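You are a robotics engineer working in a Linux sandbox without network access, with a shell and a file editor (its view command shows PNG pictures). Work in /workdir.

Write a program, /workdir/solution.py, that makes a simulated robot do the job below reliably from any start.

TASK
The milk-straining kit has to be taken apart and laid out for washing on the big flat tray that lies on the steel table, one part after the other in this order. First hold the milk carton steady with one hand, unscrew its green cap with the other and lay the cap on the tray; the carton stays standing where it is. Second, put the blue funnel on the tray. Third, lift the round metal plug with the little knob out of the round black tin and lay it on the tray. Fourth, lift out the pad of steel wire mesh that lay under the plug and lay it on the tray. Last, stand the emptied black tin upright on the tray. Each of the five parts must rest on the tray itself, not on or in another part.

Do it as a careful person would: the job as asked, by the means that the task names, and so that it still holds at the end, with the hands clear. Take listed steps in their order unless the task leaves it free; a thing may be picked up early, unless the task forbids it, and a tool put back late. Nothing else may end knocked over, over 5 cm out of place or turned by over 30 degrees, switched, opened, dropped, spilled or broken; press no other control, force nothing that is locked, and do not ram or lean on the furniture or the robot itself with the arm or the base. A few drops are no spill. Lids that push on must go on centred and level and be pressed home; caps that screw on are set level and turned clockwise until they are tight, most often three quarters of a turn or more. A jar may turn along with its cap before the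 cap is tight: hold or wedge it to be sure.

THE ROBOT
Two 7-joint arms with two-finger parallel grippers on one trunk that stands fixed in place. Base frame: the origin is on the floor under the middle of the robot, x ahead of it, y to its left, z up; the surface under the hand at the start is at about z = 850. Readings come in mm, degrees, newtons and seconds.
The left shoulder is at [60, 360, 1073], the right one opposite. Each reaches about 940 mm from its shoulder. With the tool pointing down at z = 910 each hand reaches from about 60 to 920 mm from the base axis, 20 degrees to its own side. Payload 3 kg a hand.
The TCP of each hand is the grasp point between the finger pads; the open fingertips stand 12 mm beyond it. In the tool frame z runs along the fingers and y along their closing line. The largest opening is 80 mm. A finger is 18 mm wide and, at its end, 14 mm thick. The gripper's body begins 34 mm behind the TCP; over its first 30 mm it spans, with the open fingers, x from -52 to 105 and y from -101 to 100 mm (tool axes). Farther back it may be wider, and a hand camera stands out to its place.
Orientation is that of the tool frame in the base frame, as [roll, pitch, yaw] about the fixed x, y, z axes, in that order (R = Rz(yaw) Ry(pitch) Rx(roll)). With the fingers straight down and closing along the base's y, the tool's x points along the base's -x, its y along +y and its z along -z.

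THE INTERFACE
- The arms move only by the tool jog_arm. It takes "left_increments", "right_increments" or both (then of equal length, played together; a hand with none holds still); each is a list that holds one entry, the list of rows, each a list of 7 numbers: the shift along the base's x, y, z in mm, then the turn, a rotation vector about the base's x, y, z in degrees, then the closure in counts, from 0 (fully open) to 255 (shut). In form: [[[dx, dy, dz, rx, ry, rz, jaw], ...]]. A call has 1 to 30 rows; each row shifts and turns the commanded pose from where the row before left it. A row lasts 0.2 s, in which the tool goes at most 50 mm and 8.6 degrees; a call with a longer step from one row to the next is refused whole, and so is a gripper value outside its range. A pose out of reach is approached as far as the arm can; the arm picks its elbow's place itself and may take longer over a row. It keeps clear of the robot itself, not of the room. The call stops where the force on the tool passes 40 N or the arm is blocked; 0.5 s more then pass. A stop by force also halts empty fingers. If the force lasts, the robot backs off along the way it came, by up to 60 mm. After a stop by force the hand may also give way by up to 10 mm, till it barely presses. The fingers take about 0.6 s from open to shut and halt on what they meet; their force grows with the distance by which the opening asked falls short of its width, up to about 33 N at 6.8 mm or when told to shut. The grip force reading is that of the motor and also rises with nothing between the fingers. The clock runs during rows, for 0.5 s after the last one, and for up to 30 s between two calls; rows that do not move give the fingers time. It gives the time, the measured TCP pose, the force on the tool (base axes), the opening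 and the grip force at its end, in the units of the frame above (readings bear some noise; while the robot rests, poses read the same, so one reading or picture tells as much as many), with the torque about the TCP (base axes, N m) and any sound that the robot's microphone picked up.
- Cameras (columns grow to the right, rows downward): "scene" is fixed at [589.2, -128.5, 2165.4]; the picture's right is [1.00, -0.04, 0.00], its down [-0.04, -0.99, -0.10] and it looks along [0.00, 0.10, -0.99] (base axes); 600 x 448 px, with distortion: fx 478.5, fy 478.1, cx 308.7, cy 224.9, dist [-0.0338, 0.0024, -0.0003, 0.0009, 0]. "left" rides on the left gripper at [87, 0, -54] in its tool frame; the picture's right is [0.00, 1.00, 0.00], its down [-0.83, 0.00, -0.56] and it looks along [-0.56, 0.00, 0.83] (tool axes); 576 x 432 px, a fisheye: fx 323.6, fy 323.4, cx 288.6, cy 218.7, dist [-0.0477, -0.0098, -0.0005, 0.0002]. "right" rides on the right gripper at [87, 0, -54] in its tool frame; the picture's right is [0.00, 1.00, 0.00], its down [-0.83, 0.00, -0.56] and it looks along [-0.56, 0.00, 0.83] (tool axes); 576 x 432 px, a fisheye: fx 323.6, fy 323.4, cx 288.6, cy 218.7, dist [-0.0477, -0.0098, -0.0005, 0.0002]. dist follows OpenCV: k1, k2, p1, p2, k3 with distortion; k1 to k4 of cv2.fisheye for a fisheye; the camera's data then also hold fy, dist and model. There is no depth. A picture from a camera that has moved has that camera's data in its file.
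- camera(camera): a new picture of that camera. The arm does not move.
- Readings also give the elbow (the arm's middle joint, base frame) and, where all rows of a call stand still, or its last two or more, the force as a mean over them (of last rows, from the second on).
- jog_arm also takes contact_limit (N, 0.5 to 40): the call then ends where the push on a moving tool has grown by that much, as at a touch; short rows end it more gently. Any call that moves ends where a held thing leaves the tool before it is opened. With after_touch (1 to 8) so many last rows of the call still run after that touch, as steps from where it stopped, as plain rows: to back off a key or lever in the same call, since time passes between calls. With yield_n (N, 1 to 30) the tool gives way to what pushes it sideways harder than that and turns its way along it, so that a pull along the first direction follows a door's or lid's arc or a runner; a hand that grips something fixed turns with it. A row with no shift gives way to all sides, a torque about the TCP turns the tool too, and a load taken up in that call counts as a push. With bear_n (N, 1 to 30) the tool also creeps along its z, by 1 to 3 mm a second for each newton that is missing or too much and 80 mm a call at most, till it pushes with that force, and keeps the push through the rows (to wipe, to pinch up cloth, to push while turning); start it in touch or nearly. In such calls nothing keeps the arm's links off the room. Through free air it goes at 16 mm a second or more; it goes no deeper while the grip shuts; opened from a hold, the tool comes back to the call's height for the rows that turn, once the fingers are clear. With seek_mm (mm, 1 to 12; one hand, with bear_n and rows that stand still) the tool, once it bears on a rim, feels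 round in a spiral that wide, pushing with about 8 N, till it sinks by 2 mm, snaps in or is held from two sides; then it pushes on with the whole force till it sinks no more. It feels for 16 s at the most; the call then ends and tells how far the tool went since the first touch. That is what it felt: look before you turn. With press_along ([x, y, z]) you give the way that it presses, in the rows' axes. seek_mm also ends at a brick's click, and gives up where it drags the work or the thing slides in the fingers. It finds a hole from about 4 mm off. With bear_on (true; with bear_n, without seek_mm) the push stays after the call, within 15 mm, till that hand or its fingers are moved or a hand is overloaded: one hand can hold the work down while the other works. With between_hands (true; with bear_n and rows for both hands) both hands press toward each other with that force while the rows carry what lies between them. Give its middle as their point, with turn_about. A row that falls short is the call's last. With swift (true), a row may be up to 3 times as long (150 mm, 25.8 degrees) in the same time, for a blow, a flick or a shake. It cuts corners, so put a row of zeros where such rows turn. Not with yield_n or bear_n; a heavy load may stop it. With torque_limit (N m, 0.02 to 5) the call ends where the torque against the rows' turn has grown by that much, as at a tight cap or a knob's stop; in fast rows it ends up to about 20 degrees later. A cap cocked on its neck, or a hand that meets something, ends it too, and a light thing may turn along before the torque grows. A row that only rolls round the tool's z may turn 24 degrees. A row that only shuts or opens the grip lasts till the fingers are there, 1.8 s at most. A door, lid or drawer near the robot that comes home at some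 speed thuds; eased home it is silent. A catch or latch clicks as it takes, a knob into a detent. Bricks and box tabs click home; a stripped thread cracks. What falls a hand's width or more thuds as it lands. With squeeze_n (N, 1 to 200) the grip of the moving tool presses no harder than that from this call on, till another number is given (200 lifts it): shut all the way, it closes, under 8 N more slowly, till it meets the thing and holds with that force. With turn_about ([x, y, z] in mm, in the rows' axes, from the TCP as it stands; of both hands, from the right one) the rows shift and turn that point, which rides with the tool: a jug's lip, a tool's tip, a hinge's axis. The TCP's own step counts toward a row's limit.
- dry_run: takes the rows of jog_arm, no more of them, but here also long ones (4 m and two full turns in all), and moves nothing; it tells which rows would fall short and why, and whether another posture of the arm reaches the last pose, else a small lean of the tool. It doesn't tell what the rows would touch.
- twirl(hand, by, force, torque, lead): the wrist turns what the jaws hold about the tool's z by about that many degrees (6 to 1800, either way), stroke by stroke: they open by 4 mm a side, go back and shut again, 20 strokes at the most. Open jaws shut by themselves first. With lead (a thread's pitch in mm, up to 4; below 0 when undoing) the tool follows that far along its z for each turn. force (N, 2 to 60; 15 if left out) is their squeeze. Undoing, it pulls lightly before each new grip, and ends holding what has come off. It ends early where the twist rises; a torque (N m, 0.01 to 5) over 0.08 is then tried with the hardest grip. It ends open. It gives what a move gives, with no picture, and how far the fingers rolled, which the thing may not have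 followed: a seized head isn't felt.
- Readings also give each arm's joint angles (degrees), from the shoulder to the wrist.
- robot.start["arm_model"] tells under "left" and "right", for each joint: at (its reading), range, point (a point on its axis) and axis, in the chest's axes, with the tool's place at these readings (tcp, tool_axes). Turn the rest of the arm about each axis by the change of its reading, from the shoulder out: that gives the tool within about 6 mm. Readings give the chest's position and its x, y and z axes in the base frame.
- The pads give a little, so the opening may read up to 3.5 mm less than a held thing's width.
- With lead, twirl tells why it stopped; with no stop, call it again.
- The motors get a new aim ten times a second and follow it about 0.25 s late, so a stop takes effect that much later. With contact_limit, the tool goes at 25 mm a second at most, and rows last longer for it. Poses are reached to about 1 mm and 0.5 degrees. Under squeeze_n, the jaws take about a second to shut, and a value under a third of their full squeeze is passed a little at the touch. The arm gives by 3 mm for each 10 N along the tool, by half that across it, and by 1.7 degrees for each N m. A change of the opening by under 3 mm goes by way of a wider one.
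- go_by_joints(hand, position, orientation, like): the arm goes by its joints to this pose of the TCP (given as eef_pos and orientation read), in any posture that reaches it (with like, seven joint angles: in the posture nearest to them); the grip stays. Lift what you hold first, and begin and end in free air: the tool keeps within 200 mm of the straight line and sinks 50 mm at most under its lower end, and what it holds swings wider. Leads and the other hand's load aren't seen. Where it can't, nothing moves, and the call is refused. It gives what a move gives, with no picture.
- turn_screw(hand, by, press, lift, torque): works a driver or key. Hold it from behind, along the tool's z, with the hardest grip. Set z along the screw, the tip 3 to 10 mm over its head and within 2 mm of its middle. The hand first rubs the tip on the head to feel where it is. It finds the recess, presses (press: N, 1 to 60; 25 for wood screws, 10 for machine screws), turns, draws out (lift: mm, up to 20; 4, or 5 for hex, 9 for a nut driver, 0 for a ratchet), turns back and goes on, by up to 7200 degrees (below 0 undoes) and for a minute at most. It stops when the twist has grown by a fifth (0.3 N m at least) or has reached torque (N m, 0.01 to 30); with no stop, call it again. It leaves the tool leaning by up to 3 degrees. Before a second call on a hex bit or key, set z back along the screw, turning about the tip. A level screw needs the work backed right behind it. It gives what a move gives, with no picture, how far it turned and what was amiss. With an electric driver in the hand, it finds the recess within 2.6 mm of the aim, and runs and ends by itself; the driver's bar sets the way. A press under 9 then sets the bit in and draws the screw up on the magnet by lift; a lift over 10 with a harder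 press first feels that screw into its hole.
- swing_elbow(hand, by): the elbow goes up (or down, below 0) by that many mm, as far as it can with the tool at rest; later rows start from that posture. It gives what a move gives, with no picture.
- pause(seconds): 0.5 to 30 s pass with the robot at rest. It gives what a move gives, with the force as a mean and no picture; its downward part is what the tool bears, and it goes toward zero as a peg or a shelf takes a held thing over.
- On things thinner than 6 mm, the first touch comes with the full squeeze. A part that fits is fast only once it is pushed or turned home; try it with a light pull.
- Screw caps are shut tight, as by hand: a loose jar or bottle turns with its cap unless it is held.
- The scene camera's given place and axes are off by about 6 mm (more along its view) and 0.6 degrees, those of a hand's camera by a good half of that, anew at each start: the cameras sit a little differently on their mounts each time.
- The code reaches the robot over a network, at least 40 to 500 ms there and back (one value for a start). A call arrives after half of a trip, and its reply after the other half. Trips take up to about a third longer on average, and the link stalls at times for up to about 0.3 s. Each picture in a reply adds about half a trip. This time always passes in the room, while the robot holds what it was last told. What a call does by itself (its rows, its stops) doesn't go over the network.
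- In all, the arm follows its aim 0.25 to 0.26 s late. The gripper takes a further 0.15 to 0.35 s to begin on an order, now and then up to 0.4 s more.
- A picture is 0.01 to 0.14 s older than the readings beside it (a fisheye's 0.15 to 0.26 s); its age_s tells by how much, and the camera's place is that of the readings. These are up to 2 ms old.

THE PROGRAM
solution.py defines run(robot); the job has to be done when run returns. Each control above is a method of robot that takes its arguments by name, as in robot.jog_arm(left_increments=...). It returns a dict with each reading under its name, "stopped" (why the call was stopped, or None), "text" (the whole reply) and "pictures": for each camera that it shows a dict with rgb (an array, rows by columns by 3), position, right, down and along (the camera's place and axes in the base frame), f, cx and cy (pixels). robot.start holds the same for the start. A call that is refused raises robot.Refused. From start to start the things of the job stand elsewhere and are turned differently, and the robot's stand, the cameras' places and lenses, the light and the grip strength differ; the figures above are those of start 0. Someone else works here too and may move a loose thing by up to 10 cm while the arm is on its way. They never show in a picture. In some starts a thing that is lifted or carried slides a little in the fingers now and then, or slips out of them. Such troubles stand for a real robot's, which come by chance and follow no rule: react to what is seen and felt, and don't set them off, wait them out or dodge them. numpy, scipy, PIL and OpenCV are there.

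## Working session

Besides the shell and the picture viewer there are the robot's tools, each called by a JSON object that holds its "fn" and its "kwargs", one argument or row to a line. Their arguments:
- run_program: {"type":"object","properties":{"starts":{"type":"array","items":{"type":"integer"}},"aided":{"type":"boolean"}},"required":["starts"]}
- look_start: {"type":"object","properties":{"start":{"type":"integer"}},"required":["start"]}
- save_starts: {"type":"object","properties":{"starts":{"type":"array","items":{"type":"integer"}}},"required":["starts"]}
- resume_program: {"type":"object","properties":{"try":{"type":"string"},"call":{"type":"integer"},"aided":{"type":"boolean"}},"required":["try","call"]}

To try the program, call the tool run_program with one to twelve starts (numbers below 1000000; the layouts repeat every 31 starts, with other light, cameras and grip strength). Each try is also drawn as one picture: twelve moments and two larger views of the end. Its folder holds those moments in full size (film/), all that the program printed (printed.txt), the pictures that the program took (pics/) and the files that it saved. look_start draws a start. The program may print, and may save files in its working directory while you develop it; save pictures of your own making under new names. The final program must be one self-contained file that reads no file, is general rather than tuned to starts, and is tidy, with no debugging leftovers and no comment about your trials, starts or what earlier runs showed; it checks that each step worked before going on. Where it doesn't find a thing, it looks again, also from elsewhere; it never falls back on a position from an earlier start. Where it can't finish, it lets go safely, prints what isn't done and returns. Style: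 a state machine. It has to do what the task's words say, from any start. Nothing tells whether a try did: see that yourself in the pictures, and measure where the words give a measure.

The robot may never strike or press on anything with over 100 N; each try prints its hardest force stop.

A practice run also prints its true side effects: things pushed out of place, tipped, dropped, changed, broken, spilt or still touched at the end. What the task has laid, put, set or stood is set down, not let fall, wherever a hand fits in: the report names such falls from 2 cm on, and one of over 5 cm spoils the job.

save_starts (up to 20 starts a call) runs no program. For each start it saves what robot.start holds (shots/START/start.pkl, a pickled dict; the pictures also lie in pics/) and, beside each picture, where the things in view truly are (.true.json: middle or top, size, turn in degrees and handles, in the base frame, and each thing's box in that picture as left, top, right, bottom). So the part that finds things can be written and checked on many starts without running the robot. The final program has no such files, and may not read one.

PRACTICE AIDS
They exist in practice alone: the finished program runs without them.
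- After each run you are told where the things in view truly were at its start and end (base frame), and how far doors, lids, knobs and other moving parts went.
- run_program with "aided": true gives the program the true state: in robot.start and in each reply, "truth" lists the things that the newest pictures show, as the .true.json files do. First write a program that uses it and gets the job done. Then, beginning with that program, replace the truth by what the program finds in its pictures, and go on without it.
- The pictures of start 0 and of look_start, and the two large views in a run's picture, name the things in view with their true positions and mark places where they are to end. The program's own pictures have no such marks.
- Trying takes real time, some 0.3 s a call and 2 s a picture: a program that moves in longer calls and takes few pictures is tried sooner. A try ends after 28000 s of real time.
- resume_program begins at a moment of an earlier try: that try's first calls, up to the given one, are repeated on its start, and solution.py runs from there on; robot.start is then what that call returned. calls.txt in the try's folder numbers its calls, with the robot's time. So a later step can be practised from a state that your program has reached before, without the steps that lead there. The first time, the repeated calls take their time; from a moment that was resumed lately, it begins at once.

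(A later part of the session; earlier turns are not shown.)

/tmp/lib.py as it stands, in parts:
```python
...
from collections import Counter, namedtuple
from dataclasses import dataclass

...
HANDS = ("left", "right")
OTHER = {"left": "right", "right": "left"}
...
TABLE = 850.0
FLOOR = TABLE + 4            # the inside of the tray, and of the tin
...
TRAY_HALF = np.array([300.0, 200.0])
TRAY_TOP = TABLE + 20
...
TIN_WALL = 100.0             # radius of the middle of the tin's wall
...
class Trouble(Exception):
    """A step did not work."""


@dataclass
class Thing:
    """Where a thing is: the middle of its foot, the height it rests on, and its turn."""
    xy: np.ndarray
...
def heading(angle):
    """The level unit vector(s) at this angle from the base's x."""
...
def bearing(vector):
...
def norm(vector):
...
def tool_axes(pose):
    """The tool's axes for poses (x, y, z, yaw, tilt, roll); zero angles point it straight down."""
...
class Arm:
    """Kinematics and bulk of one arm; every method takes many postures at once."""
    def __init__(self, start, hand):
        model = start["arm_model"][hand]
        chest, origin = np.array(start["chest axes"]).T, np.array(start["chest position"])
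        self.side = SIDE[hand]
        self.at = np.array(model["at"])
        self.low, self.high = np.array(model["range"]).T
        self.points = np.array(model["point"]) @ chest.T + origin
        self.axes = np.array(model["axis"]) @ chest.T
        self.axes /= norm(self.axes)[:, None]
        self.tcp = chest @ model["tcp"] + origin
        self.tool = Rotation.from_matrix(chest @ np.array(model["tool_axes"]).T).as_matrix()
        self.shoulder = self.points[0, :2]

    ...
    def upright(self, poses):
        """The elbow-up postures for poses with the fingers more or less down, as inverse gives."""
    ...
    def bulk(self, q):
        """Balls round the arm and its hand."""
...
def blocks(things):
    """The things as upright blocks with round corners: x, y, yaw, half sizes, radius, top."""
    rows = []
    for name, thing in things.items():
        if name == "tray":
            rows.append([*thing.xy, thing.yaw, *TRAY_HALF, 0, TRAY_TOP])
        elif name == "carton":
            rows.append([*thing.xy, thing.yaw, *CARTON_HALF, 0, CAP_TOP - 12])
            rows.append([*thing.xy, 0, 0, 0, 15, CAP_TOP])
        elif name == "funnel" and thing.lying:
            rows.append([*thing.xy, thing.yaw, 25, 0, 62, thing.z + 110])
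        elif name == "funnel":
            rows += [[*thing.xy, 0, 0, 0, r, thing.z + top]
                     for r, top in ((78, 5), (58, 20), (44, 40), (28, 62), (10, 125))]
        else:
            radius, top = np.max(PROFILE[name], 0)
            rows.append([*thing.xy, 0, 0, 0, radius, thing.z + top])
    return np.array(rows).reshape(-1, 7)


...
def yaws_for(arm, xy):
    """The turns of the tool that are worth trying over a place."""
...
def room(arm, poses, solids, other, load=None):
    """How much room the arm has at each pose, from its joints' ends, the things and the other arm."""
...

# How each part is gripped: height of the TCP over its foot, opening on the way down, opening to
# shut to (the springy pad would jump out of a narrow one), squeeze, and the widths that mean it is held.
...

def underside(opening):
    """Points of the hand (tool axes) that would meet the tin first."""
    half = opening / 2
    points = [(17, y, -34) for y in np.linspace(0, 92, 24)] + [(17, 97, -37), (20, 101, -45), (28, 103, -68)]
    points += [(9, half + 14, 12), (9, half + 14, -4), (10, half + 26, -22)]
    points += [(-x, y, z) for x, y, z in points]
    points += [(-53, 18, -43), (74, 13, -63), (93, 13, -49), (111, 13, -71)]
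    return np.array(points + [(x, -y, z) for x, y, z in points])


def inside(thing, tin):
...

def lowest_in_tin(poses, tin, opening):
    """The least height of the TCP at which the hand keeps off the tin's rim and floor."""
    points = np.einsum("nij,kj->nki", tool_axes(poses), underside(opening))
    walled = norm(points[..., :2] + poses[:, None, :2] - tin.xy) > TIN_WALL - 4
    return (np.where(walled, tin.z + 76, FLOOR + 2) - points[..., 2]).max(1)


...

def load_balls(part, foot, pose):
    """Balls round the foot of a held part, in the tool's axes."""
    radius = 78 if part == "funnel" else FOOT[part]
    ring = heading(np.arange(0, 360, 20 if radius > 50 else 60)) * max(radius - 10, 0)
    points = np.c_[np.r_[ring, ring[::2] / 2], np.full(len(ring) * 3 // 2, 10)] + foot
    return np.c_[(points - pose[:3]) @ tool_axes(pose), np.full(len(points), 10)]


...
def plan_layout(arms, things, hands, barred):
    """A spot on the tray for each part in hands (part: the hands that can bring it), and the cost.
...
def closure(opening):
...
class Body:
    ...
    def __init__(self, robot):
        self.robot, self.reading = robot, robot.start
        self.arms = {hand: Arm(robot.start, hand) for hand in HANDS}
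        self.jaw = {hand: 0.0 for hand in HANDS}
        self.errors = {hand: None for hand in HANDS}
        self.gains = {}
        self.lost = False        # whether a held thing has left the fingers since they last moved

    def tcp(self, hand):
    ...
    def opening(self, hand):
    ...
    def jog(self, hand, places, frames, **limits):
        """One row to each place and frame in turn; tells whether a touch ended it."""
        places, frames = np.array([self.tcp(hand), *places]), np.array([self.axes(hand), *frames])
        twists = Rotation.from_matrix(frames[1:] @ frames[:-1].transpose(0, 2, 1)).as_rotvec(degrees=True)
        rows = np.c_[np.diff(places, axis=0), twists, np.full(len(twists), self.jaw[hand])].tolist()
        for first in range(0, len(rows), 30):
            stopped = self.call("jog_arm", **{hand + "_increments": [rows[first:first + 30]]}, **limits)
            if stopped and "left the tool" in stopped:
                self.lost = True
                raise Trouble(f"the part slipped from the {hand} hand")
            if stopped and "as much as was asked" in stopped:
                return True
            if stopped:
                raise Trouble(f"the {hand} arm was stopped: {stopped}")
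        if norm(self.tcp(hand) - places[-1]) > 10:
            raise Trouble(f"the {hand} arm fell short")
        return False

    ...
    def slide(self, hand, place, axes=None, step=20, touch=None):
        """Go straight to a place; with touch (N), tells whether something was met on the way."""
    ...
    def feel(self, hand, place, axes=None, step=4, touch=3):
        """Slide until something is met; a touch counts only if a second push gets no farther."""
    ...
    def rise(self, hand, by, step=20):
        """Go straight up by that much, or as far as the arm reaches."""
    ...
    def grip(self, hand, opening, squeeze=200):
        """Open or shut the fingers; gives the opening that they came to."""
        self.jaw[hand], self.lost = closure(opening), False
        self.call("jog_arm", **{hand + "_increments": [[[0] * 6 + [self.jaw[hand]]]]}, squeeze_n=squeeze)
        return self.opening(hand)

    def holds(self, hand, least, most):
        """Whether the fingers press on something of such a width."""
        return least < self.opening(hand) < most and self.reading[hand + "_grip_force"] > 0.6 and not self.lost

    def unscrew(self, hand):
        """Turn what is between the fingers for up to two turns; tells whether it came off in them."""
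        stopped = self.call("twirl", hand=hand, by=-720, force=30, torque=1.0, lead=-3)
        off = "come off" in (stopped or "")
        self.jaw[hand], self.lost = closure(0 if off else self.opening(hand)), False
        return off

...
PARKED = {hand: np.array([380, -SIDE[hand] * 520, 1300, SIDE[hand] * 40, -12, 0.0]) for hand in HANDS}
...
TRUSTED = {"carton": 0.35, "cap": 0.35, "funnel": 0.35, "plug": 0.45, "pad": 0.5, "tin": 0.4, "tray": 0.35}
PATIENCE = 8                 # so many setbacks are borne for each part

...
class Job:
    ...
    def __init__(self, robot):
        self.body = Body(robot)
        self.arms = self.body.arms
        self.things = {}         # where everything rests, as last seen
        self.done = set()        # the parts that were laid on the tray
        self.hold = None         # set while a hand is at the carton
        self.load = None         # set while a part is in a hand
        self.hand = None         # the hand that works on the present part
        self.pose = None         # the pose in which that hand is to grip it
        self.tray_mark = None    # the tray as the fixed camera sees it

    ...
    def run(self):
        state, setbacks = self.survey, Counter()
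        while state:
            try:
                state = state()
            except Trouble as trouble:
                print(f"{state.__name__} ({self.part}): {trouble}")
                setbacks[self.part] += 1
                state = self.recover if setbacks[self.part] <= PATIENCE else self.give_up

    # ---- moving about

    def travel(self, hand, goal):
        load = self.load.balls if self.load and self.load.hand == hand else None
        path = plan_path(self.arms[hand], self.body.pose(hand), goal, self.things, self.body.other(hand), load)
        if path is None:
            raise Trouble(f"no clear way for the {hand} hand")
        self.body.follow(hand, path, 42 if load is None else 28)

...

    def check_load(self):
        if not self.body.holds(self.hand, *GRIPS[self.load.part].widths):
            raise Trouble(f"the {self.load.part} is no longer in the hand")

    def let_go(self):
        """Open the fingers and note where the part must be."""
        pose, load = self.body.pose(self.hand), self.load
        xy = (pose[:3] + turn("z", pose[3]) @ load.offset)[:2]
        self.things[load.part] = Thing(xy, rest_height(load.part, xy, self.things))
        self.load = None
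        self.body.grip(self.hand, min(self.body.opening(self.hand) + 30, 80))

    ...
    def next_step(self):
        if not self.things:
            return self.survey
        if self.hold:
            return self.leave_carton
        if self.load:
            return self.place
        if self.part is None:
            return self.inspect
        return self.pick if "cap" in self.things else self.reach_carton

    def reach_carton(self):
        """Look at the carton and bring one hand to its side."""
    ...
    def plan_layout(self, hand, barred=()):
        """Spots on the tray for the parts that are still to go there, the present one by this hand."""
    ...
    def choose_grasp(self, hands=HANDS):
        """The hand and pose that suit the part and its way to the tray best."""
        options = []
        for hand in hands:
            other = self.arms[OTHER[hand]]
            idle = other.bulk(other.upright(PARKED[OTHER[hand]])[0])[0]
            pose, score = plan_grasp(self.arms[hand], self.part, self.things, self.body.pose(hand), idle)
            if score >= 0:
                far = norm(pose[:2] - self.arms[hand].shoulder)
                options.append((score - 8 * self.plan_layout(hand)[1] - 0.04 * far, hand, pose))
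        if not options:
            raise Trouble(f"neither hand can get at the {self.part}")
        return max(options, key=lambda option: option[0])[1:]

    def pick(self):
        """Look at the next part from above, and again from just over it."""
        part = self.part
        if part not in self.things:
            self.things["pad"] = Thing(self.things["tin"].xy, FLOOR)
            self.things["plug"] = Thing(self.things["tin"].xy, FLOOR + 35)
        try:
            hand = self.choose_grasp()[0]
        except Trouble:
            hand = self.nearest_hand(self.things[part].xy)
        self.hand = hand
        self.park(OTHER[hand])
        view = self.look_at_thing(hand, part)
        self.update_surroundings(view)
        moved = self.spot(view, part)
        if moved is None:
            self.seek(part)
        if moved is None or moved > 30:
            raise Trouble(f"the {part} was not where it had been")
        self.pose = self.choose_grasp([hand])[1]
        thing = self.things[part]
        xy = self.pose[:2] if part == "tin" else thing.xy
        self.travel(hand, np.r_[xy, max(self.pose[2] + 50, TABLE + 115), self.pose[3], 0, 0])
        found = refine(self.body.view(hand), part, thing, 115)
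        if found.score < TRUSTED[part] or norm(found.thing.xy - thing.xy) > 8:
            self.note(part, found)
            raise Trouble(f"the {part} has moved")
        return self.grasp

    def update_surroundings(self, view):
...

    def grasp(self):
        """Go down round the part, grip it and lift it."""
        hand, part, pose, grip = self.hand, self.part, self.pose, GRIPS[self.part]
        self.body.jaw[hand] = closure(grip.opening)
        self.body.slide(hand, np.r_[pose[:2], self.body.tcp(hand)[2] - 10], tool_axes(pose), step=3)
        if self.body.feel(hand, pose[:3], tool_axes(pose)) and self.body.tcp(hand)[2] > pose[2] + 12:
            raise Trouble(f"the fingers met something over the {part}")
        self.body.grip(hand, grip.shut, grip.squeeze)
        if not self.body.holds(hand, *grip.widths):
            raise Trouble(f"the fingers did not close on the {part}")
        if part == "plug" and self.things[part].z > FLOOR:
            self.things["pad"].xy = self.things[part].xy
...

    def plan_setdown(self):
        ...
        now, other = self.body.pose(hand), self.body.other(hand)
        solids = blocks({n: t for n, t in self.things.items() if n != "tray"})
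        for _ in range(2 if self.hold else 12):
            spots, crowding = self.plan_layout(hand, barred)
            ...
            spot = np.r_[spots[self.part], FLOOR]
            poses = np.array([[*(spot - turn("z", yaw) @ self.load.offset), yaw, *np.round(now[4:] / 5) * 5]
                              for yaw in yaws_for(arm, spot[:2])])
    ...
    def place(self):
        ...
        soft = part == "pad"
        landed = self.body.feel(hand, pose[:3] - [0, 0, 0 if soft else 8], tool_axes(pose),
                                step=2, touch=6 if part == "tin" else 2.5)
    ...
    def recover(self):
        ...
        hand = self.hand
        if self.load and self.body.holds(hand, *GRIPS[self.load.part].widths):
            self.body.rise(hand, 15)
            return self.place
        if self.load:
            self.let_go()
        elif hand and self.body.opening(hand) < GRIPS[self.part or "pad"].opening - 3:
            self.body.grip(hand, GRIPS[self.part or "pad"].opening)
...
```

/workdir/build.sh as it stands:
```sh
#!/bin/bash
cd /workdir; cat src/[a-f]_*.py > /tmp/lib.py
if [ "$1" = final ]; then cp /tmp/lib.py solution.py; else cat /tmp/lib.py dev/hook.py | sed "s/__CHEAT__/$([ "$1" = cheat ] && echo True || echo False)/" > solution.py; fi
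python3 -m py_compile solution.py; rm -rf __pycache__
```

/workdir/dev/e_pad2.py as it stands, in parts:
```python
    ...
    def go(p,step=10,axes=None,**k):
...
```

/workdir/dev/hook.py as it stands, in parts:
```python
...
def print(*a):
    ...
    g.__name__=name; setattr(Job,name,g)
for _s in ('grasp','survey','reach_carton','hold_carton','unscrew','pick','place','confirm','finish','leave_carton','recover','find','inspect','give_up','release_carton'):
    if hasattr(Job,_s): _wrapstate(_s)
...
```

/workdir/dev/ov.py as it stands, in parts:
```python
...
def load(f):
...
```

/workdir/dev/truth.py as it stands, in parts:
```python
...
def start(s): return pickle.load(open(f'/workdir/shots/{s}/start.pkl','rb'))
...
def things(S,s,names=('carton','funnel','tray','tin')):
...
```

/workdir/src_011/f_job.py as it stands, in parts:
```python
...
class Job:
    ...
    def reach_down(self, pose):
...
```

```bash
cd /workdir; python3 - <<'P'
def sub(f,a,b):
    s=open(f).read(); assert s.count(a)==1,(f,a,s.count(a)); open(f,'w').write(s.replace(a,b))
def cut(f,a,b,new):
    s=open(f).read(); i=s.index(a); j=s.index(b,i); open(f,'w').write(s[:i]+new+s[j:])
A,B,C,D,E,F=['src/'+n+'.py' for n in 'a_head b_arm c_see d_plan e_body f_job'.split()]
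sub(A,'from dataclasses','from contextlib import suppress\nfrom dataclasses')
sub(A,'''    """A step did not work."""
''','''    """A step did not work."""


class Slip(Trouble):
    """The robot has felt a held thing go."""
''')
sub(B,'''        self.low, self.high = np.array(model["range"]).T
''','''        self.low, self.high = np.array(model["range"]).T
        self.low[3] = 35         # an elbow any straighter gives no more reach, and may lock
''')
sub(B,'''            rows.append([*thing.xy, thing.yaw, *TRAY_HALF, 0, TRAY_TOP])
''','''            for angle, (out, length) in zip(thing.yaw + np.arange(0, 360, 90), [TRAY_HALF, TRAY_HALF[::-1]] * 2):
                rows.append([*(thing.xy + (out - 5) * heading(angle)), angle, 5, length, 0, TRAY_TOP])
''')
cut(D,'# How each part is gripped','def underside','''# How each part is gripped: height of the TCP over its foot, opening on the way down, squeeze,
# and the least and greatest opening that mean it is held.
Grip = namedtuple("Grip", "height opening squeeze least most")
GRIPS = {"cap": Grip(14, 56, 25, 20, 31), "funnel": Grip(102, 60, 25, 9, 24),
         "plug": Grip(23, 50, 30, 12, 24), "pad": Grip(15, 80, 200, 25, 62),
         "tin": Grip(50, 44, 200, 1.5, 12)}
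PAD_DEPTH = 26               # the springy pad jumps out of a grip that is any higher over its foot
PAD_OFFSET = 26              # so far off the tin's middle it can be gripped that deep


''')
cut(D,'def lowest_in_tin','def load_balls','''def lowest(poses, opening, floor, tin=None):
    """The least height of the TCP at which the hand keeps off the floor and, inside a tin, its rim."""
    points = np.einsum("nij,kj->nki", tool_axes(poses), underside(opening))
    ground = floor + 2
    if tin:
        walled = norm(points[..., :2] + poses[:, None, :2] - tin.xy) > TIN_WALL - 3
        ground = np.where(walled, tin.z + 74, tin.z + 6)
    return (ground - points[..., 2]).max(1)


def plan_grasp(arm, part, things, now, other):
    """The best pose to grip a part, and its score; below 0 there is none.

    The hand is as wide as the tin: it gets deep into it only off the middle, rolled to one side.
    For a pad that lies elsewhere in it, the pose is one from which the pad can be slid there.
    """
    thing, grip, tin = things[part], GRIPS[part], things["tin"]
    yaws = yaws_for(arm, thing.xy)
    height = thing.z + grip.height
    beside = {name: other_thing for name, other_thing in things.items() if name != part}
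    if part == "tin":
        poses = np.array([[*(thing.xy + side * TIN_WALL * heading(yaw + 90)), height, yaw, 0, 0]
                          for yaw in yaws for side in (-1, 1)])
        costs = 0.02 * norm(poses[:, :2] - arm.shoulder)
    elif inside(thing, tin):
        beside = {name: near for name, near in beside.items() if name == "tray" or not inside(near, tin)}
        poses = np.array([[*thing.xy, height, yaw, 0, roll] for yaw in yaws for roll in range(-20, 21, 10)])
        poses[:, 2] = np.maximum(height, lowest(poses, grip.opening, thing.z, tin))
        costs = 3 * poses[:, 2] + 0.3 * np.abs(poses[:, 5])
        if part == "pad":
            deep = poses[:, 2] < thing.z + PAD_DEPTH
            if not deep.any():
                costs += np.abs(heading(poses[:, 3]) @ (thing.xy - tin.xy))
            wanted = deep if deep.any() else poses[:, 5] == 0
            poses, costs = poses[wanted], costs[wanted]
    else:
        tilts = (0,) if part == "funnel" else (0, -15, 15, -30, 30)
        poses = np.array([[*thing.xy, height, yaw, tilt, 0] for yaw in yaws for tilt in tilts])
        poses[:, 2] = np.maximum(height, lowest(poses, grip.opening, thing.z))
        costs = 1.2 * np.abs(poses[:, 4])
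    solids = blocks(beside)
    rooms = np.min([room(arm, poses + [0, 0, up, 0, 0, 0], solids, other) for up in (0, 80)], 0)
    scores = np.minimum(rooms, 40) - (costs - costs.min()) - 0.03 * np.abs(poses[:, 3] - now[3])
    best = np.argmax(scores - 1000 * (rooms < 3))
    return poses[best], max(scores[best], 0) if rooms[best] >= 3 else -1


''')
sub(E,'''        self.lost = False        # whether a held thing has left the fingers since they last moved
''','')
sub(E,'''                self.lost = True
                raise Trouble(f"the part slipped''','''                raise Slip(f"the part slipped''')
sub(E,'self.jaw[hand], self.lost = closure(opening), False','self.jaw[hand] = closure(opening)')
sub(E,'self.jaw[hand], self.lost = closure(0 if off else self.opening(hand)), False','self.jaw[hand] = closure(0 if off else self.opening(hand))')
cut(E,'    def holds(','    def unscrew','')
sub(F,'PATIENCE = 8                 # so many setbacks are borne for each part','PATIENCE = 12                # so often a state may be entered for one part')
cut(F,'        state, setbacks = self.survey','    # ---- moving about','''        state, visits = self.survey, Counter()
        while state:
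            visits[state, self.part] += 1
            try:
                state = state() if visits[state, self.part] <= PATIENCE else self.give_up
            except Trouble as trouble:
                print(f"{state.__name__} ({self.part}): {trouble}")
                state = self.recover

''')
cut(F,'    def check_load','    def let_go','''    def holds(self, part):
        return GRIPS[part].least < self.body.opening(self.hand) < GRIPS[part].most

    def check_load(self):
        if not self.holds(self.load.part):
            raise Trouble(f"the {self.load.part} is no longer in the hand")

''')
sub(F,'''        self.load = None
        self.body.grip(self.hand, min(self.body.opening(self.hand) + 30, 80))''','''        self.load = None
        self.body.grip(self.hand, GRIPS[load.part].opening)''')
sub(F,'''                far = norm(pose[:2] - self.arms[hand].shoulder)
                options.append((score - 8 * self.plan_layout(hand)[1] - 0.04 * far, hand, pose))''','''                far = 2 * norm(pose[:2] - self.arms[hand].shoulder) + norm(pose[:3] - self.body.tcp(hand))
                options.append((score - 8 * self.plan_layout(hand)[1] - 0.02 * far, hand, pose))''')
sub(F,'''        xy = self.pose[:2] if part == "tin" else thing.xy
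        self.travel(hand, np.r_[xy, max(self.pose[2] + 50, TABLE + 115), self.pose[3], 0, 0])''','''        self.travel(hand, np.r_[self.pose[:2], max(self.pose[2] + 50, TABLE + 115), self.pose[3:5], 0])''')
sub(F,'''            raise Trouble(f"the {part} has moved")
        return self.grasp
''','''            raise Trouble(f"the {part} has moved")
        return self.slide_pad if part == "pad" and self.pose[2] > thing.z + PAD_DEPTH else self.grasp
''')
cut(F,'    def grasp(self)','        if part == "plug" and self.things[part].z > FLOOR','''    def reach_down(self):
        """Bring the open fingers down round the part."""
        hand, pose = self.hand, self.pose
        self.body.jaw[hand] = closure(GRIPS[self.part].opening)
        self.body.slide(hand, np.r_[pose[:2], self.body.tcp(hand)[2] - 10], tool_axes(pose), step=3)
        if self.body.feel(hand, pose[:3], tool_axes(pose)) and self.body.tcp(hand)[2] > pose[2] + 6:
            raise Trouble(f"the fingers met something over the {self.part}")

    def slide_pad(self):
        """Slide the pad across the tin's floor to where the hand can get deep enough to grip it."""
        hand, pad, tin = self.hand, self.things["pad"], self.things["tin"]
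        self.reach_down()
        out, across = pad.xy - tin.xy, heading(self.pose[3] + 90)
        pushed = abs(out @ heading(self.pose[3])) < 6      # by one finger; else both must hold it lightly
        goal = tin.xy + PAD_OFFSET * (np.copysign(1, out @ across) * across if pushed else out / norm(out))
        self.body.grip(hand, 70 if pushed else 61)
        goal_tcp = np.r_[goal + 3 * pushed * heading(bearing(goal - pad.xy)), tin.z + 111 - 68]
        for _ in range(5):
            with suppress(Slip):
                self.body.slide(hand, goal_tcp, step=3, touch=12)
                break
        pad.xy = goal
        self.body.grip(hand, 80)
        self.body.rise(hand, 60)
        return self.pick

    def grasp(self):
        """Grip the part and lift it."""
        hand, part = self.hand, self.part
        self.reach_down()
        self.body.grip(hand, 0, GRIPS[part].squeeze)
        if not self.holds(part):
            raise Trouble(f"the fingers did not close on the {part}")
''')
sub(F,'tin.z + 111 - 68]','tin.z + 43]')
sub(F,'''        solids = blocks({n: t for n, t in self.things.items() if n != "tray"})
        for _ in range(2''','''        solids = blocks(self.things)
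        lean = np.round(now[4:] / 5) * 5 * (self.part != "pad")      # a part is put down as it was taken up
        for _ in range(2''')
sub(F,'yaw, *np.round(now[4:] / 5) * 5]','yaw, *lean]')
sub(F,'pose[:3] - [0, 0, 0 if soft else 8]','pose[:3] + [0, 0, 8 if soft else -8]')
sub(F,'''        if self.load and self.body.holds(hand, *GRIPS[self.load.part].widths):
            self.body.rise(hand, 15)
            return self.place
        if self.load:
            self.let_go()
''','''        if self.load:
            self.body.grip(hand, 0, GRIPS[self.load.part].squeeze)
            if self.holds(self.load.part):
                self.body.rise(hand, 15)
                return self.place
            self.let_go()
''')
sub('dev/hook.py',"'grasp','survey'","'grasp','slide_pad','survey'")
P
./build.sh; cat > /tmp/t.py <<'P'
import sys,glob; sys.path[:0]=['/tmp','/workdir/dev']
from ov import *
from lib import *
import truth as T, time
np.set_printoptions(precision=0,suppress=True,linewidth=170)
d=load(sorted(glob.glob('runs/014_start17/v*pad.pkl'))[-1]); th={k:Thing(*v) for k,v in d['things'].items()}
st=T.start(17); arms={h:Arm(st,h) for h in HANDS}
idle={h:arms[OTHER[h]].bulk(arms[OTHER[h]].upright(PARKED[OTHER[h]])[0])[0] for h in HANDS}
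for h in HANDS: print(h,plan_grasp(arms[h],'pad',th,PARKED[h],idle[h]))
for r in (0,5,10,15,18,21,26,32,36,40,45,50,62):
    out=[]
    for a in (0,67,140,215,290):
        th['pad']=Thing(th['tin'].xy+r*heading(a),FLOOR); p,s=plan_grasp(arms['left'],'pad',th,PARKED['left'],idle['left']); out.append(f'z{p[2]:.0f} r{p[5]:.0f} x{abs(heading(p[3])@(r*heading(a))):.0f} s{s:.0f}')
    print(r,out)
P
python3 /tmp/t.py
```

```text
left (array([524., 190., 866.,  10.,  15.,   0.]), 0)
right (array([524., 190., 866., 185., -15.,   0.]), 0)
0 ['z887 r0 x0 s22', 'z887 r0 x0 s22', 'z887 r0 x0 s22', 'z887 r0 x0 s22', 'z887 r0 x0 s22']
5 ['z887 r0 x5 s25', 'z887 r0 x5 s21', 'z887 r0 x5 s18', 'z887 r0 x5 s19', 'z887 r0 x5 s24']
10 ['z887 r0 x10 s27', 'z890 r0 x1 s22', 'z887 r0 x10 s15', 'z890 r0 x1 s18', 'z887 r0 x10 s26']
15 ['z877 r10 x3 s11', 'z877 r10 x5 s31', 'z877 r-10 x2 s35', 'z877 r-10 x3 s35', 'z877 r-10 x3 s18']
18 ['z877 r10 x8 s18', 'z877 r10 x7 s31', 'z877 r-10 x2 s33', 'z877 r-10 x8 s37', 'z877 r-10 x8 s26']
21 ['z877 r10 x9 s20', 'z877 r10 x13 s37', 'z877 r-10 x3 s31', 'z877 r-10 x10 s36', 'z877 r-10 x10 s27']
26 ['z877 r10 x17 s30', 'z877 r10 x16 s37', 'z877 r-10 x3 s28', 'z877 r-10 x18 s36', 'z877 r-10 x18 s37']
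32 ['z877 r10 x22 s34', 'z878 r10 x20 s38', 'z878 r-10 x12 s26', 'z877 r-10 x22 s34', 'z877 r-10 x22 s40']
36 ['z878 r10 x24 s37', 'z879 r10 x23 s36', 'z879 r-10 x22 s23', 'z878 r-10 x25 s32', 'z878 r-10 x25 s40']
40 ['z879 r-10 x29 s26', 'z879 r10 x30 s4', 'z890 r0 x37 s-1', 'z902 r0 x0 s6', 'z890 r0 x35 s38']
45 ['z890 r0 x43 s39', 'z890 r0 x43 s24', 'z890 r0 x44 s-1', 'z890 r0 x43 s4', 'z890 r0 x43 s40']
50 ['z890 r0 x50 s38', 'z890 r0 x49 s25', 'z890 r0 x49 s-1', 'z890 r0 x49 s1', 'z890 r0 x50 s39']
62 ['z902 r0 x62 s33', 'z902 r0 x62 s28', 'z902 r0 x61 s-1', 'z936 r0 x4 s0', 'z902 r0 x62 s39']
```

```bash
cd /workdir; ls; wc -l src/*.py; cat build.sh; cat src/a_head.py
```

```text
build.sh
dev
pics
runs
shots
solution.py
src
src_011
start0
view
   91 src/a_head.py
  150 src/b_arm.py
  298 src/c_see.py
  318 src/d_plan.py
  141 src/e_body.py
  480 src/f_job.py
 1478 total
#!/bin/bash
cd /workdir; cat src/[a-f]_*.py > /tmp/lib.py
if [ "$1" = final ]; then cp /tmp/lib.py solution.py; else cat /tmp/lib.py dev/hook.py | sed "s/__CHEAT__/$([ "$1" = cheat ] && echo True || echo False)/" > solution.py; fi
python3 -m py_compile solution.py; rm -rf __pycache__
"""Take the milk-straining kit apart and lay it out on the baking tray.

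Lengths are in mm, angles in degrees, places in the base frame.  The file holds, in this order:
the sizes of the things, the model of the arms, the picture work, the planning, the motions,
and the state machine that does the job.
"""
from collections import Counter, namedtuple
from contextlib import suppress
from dataclasses import dataclass

import cv2
import numpy as np
from scipy import ndimage
from scipy.spatial.transform import Rotation

HANDS = ("left", "right")
OTHER = {"left": "right", "right": "left"}
SIDE = {"left": -1, "right": 1}

TABLE = 850.0
FLOOR = TABLE + 4            # the inside of the tray, and of the tin
CLUTTER = TABLE + 82         # other kitchenware on the table is taken to be this high
TRAY_HALF = np.array([300.0, 200.0])
TRAY_TOP = TABLE + 20
CARTON_HALF = np.array([45.0, 30.5])
CARTON_SHOULDER = TABLE + 188
COLLAR = TABLE + 194         # the white ring under the cap
CAP_TOP = TABLE + 206
TIN_WALL = 100.0             # radius of the middle of the tin's wall

# Outlines of the round parts as they stand: (radius, height over the foot).
PROFILE = {
    "cap": [(13.3, 0), (13, 8), (11.5, 11)],
    "funnel": [(57.5, 0), (57.5, 8), (8.5, 70), (6, 125)],
    "plug": [(34, 1), (33, 4), (5, 10), (9, 21), (5, 27)],
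    "pad": [(22, 2), (35, 11), (36, 18), (34, 25), (20, 33)],
    "tin": [(97, 0), (103, 75)],
}
PARTS = tuple(PROFILE)


class Trouble(Exception):
    """A step did not work."""


class Slip(Trouble):
    """The robot has felt a held thing go."""


@dataclass
class Thing:
    """Where a thing is: the middle of its foot, the height it rests on, and its turn."""
    xy: np.ndarray
    z: float = TABLE
    yaw: float = 0.0
    lying: bool = False


def turn(axis, angle):
    return Rotation.from_euler(axis, angle, degrees=True).as_matrix()


def heading(angle):
    """The level unit vector(s) at this angle from the base's x."""
    return np.stack([np.cos(np.radians(angle)), np.sin(np.radians(angle))], -1)


def bearing(vector):
    vector = np.asarray(vector)
    return np.degrees(np.arctan2(vector[..., 1], vector[..., 0]))


def wrap(angle, period=360):
    return (angle + period / 2) % period - period / 2


def norm(vector):
    return np.linalg.norm(vector, axis=-1)


def local(xy, thing):
    """Level places in a thing's own axes."""
    return (np.asarray(xy) - thing.xy) @ turn("z", thing.yaw)[:2, :2]


def tool_axes(pose):
    """The tool's axes for poses (x, y, z, yaw, tilt, roll); zero angles point it straight down."""
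    angles = np.asarray(pose, float)[..., 3:]
    return Rotation.from_euler("ZYX", angles, degrees=True).as_matrix() @ np.diag([-1.0, 1, -1])
```

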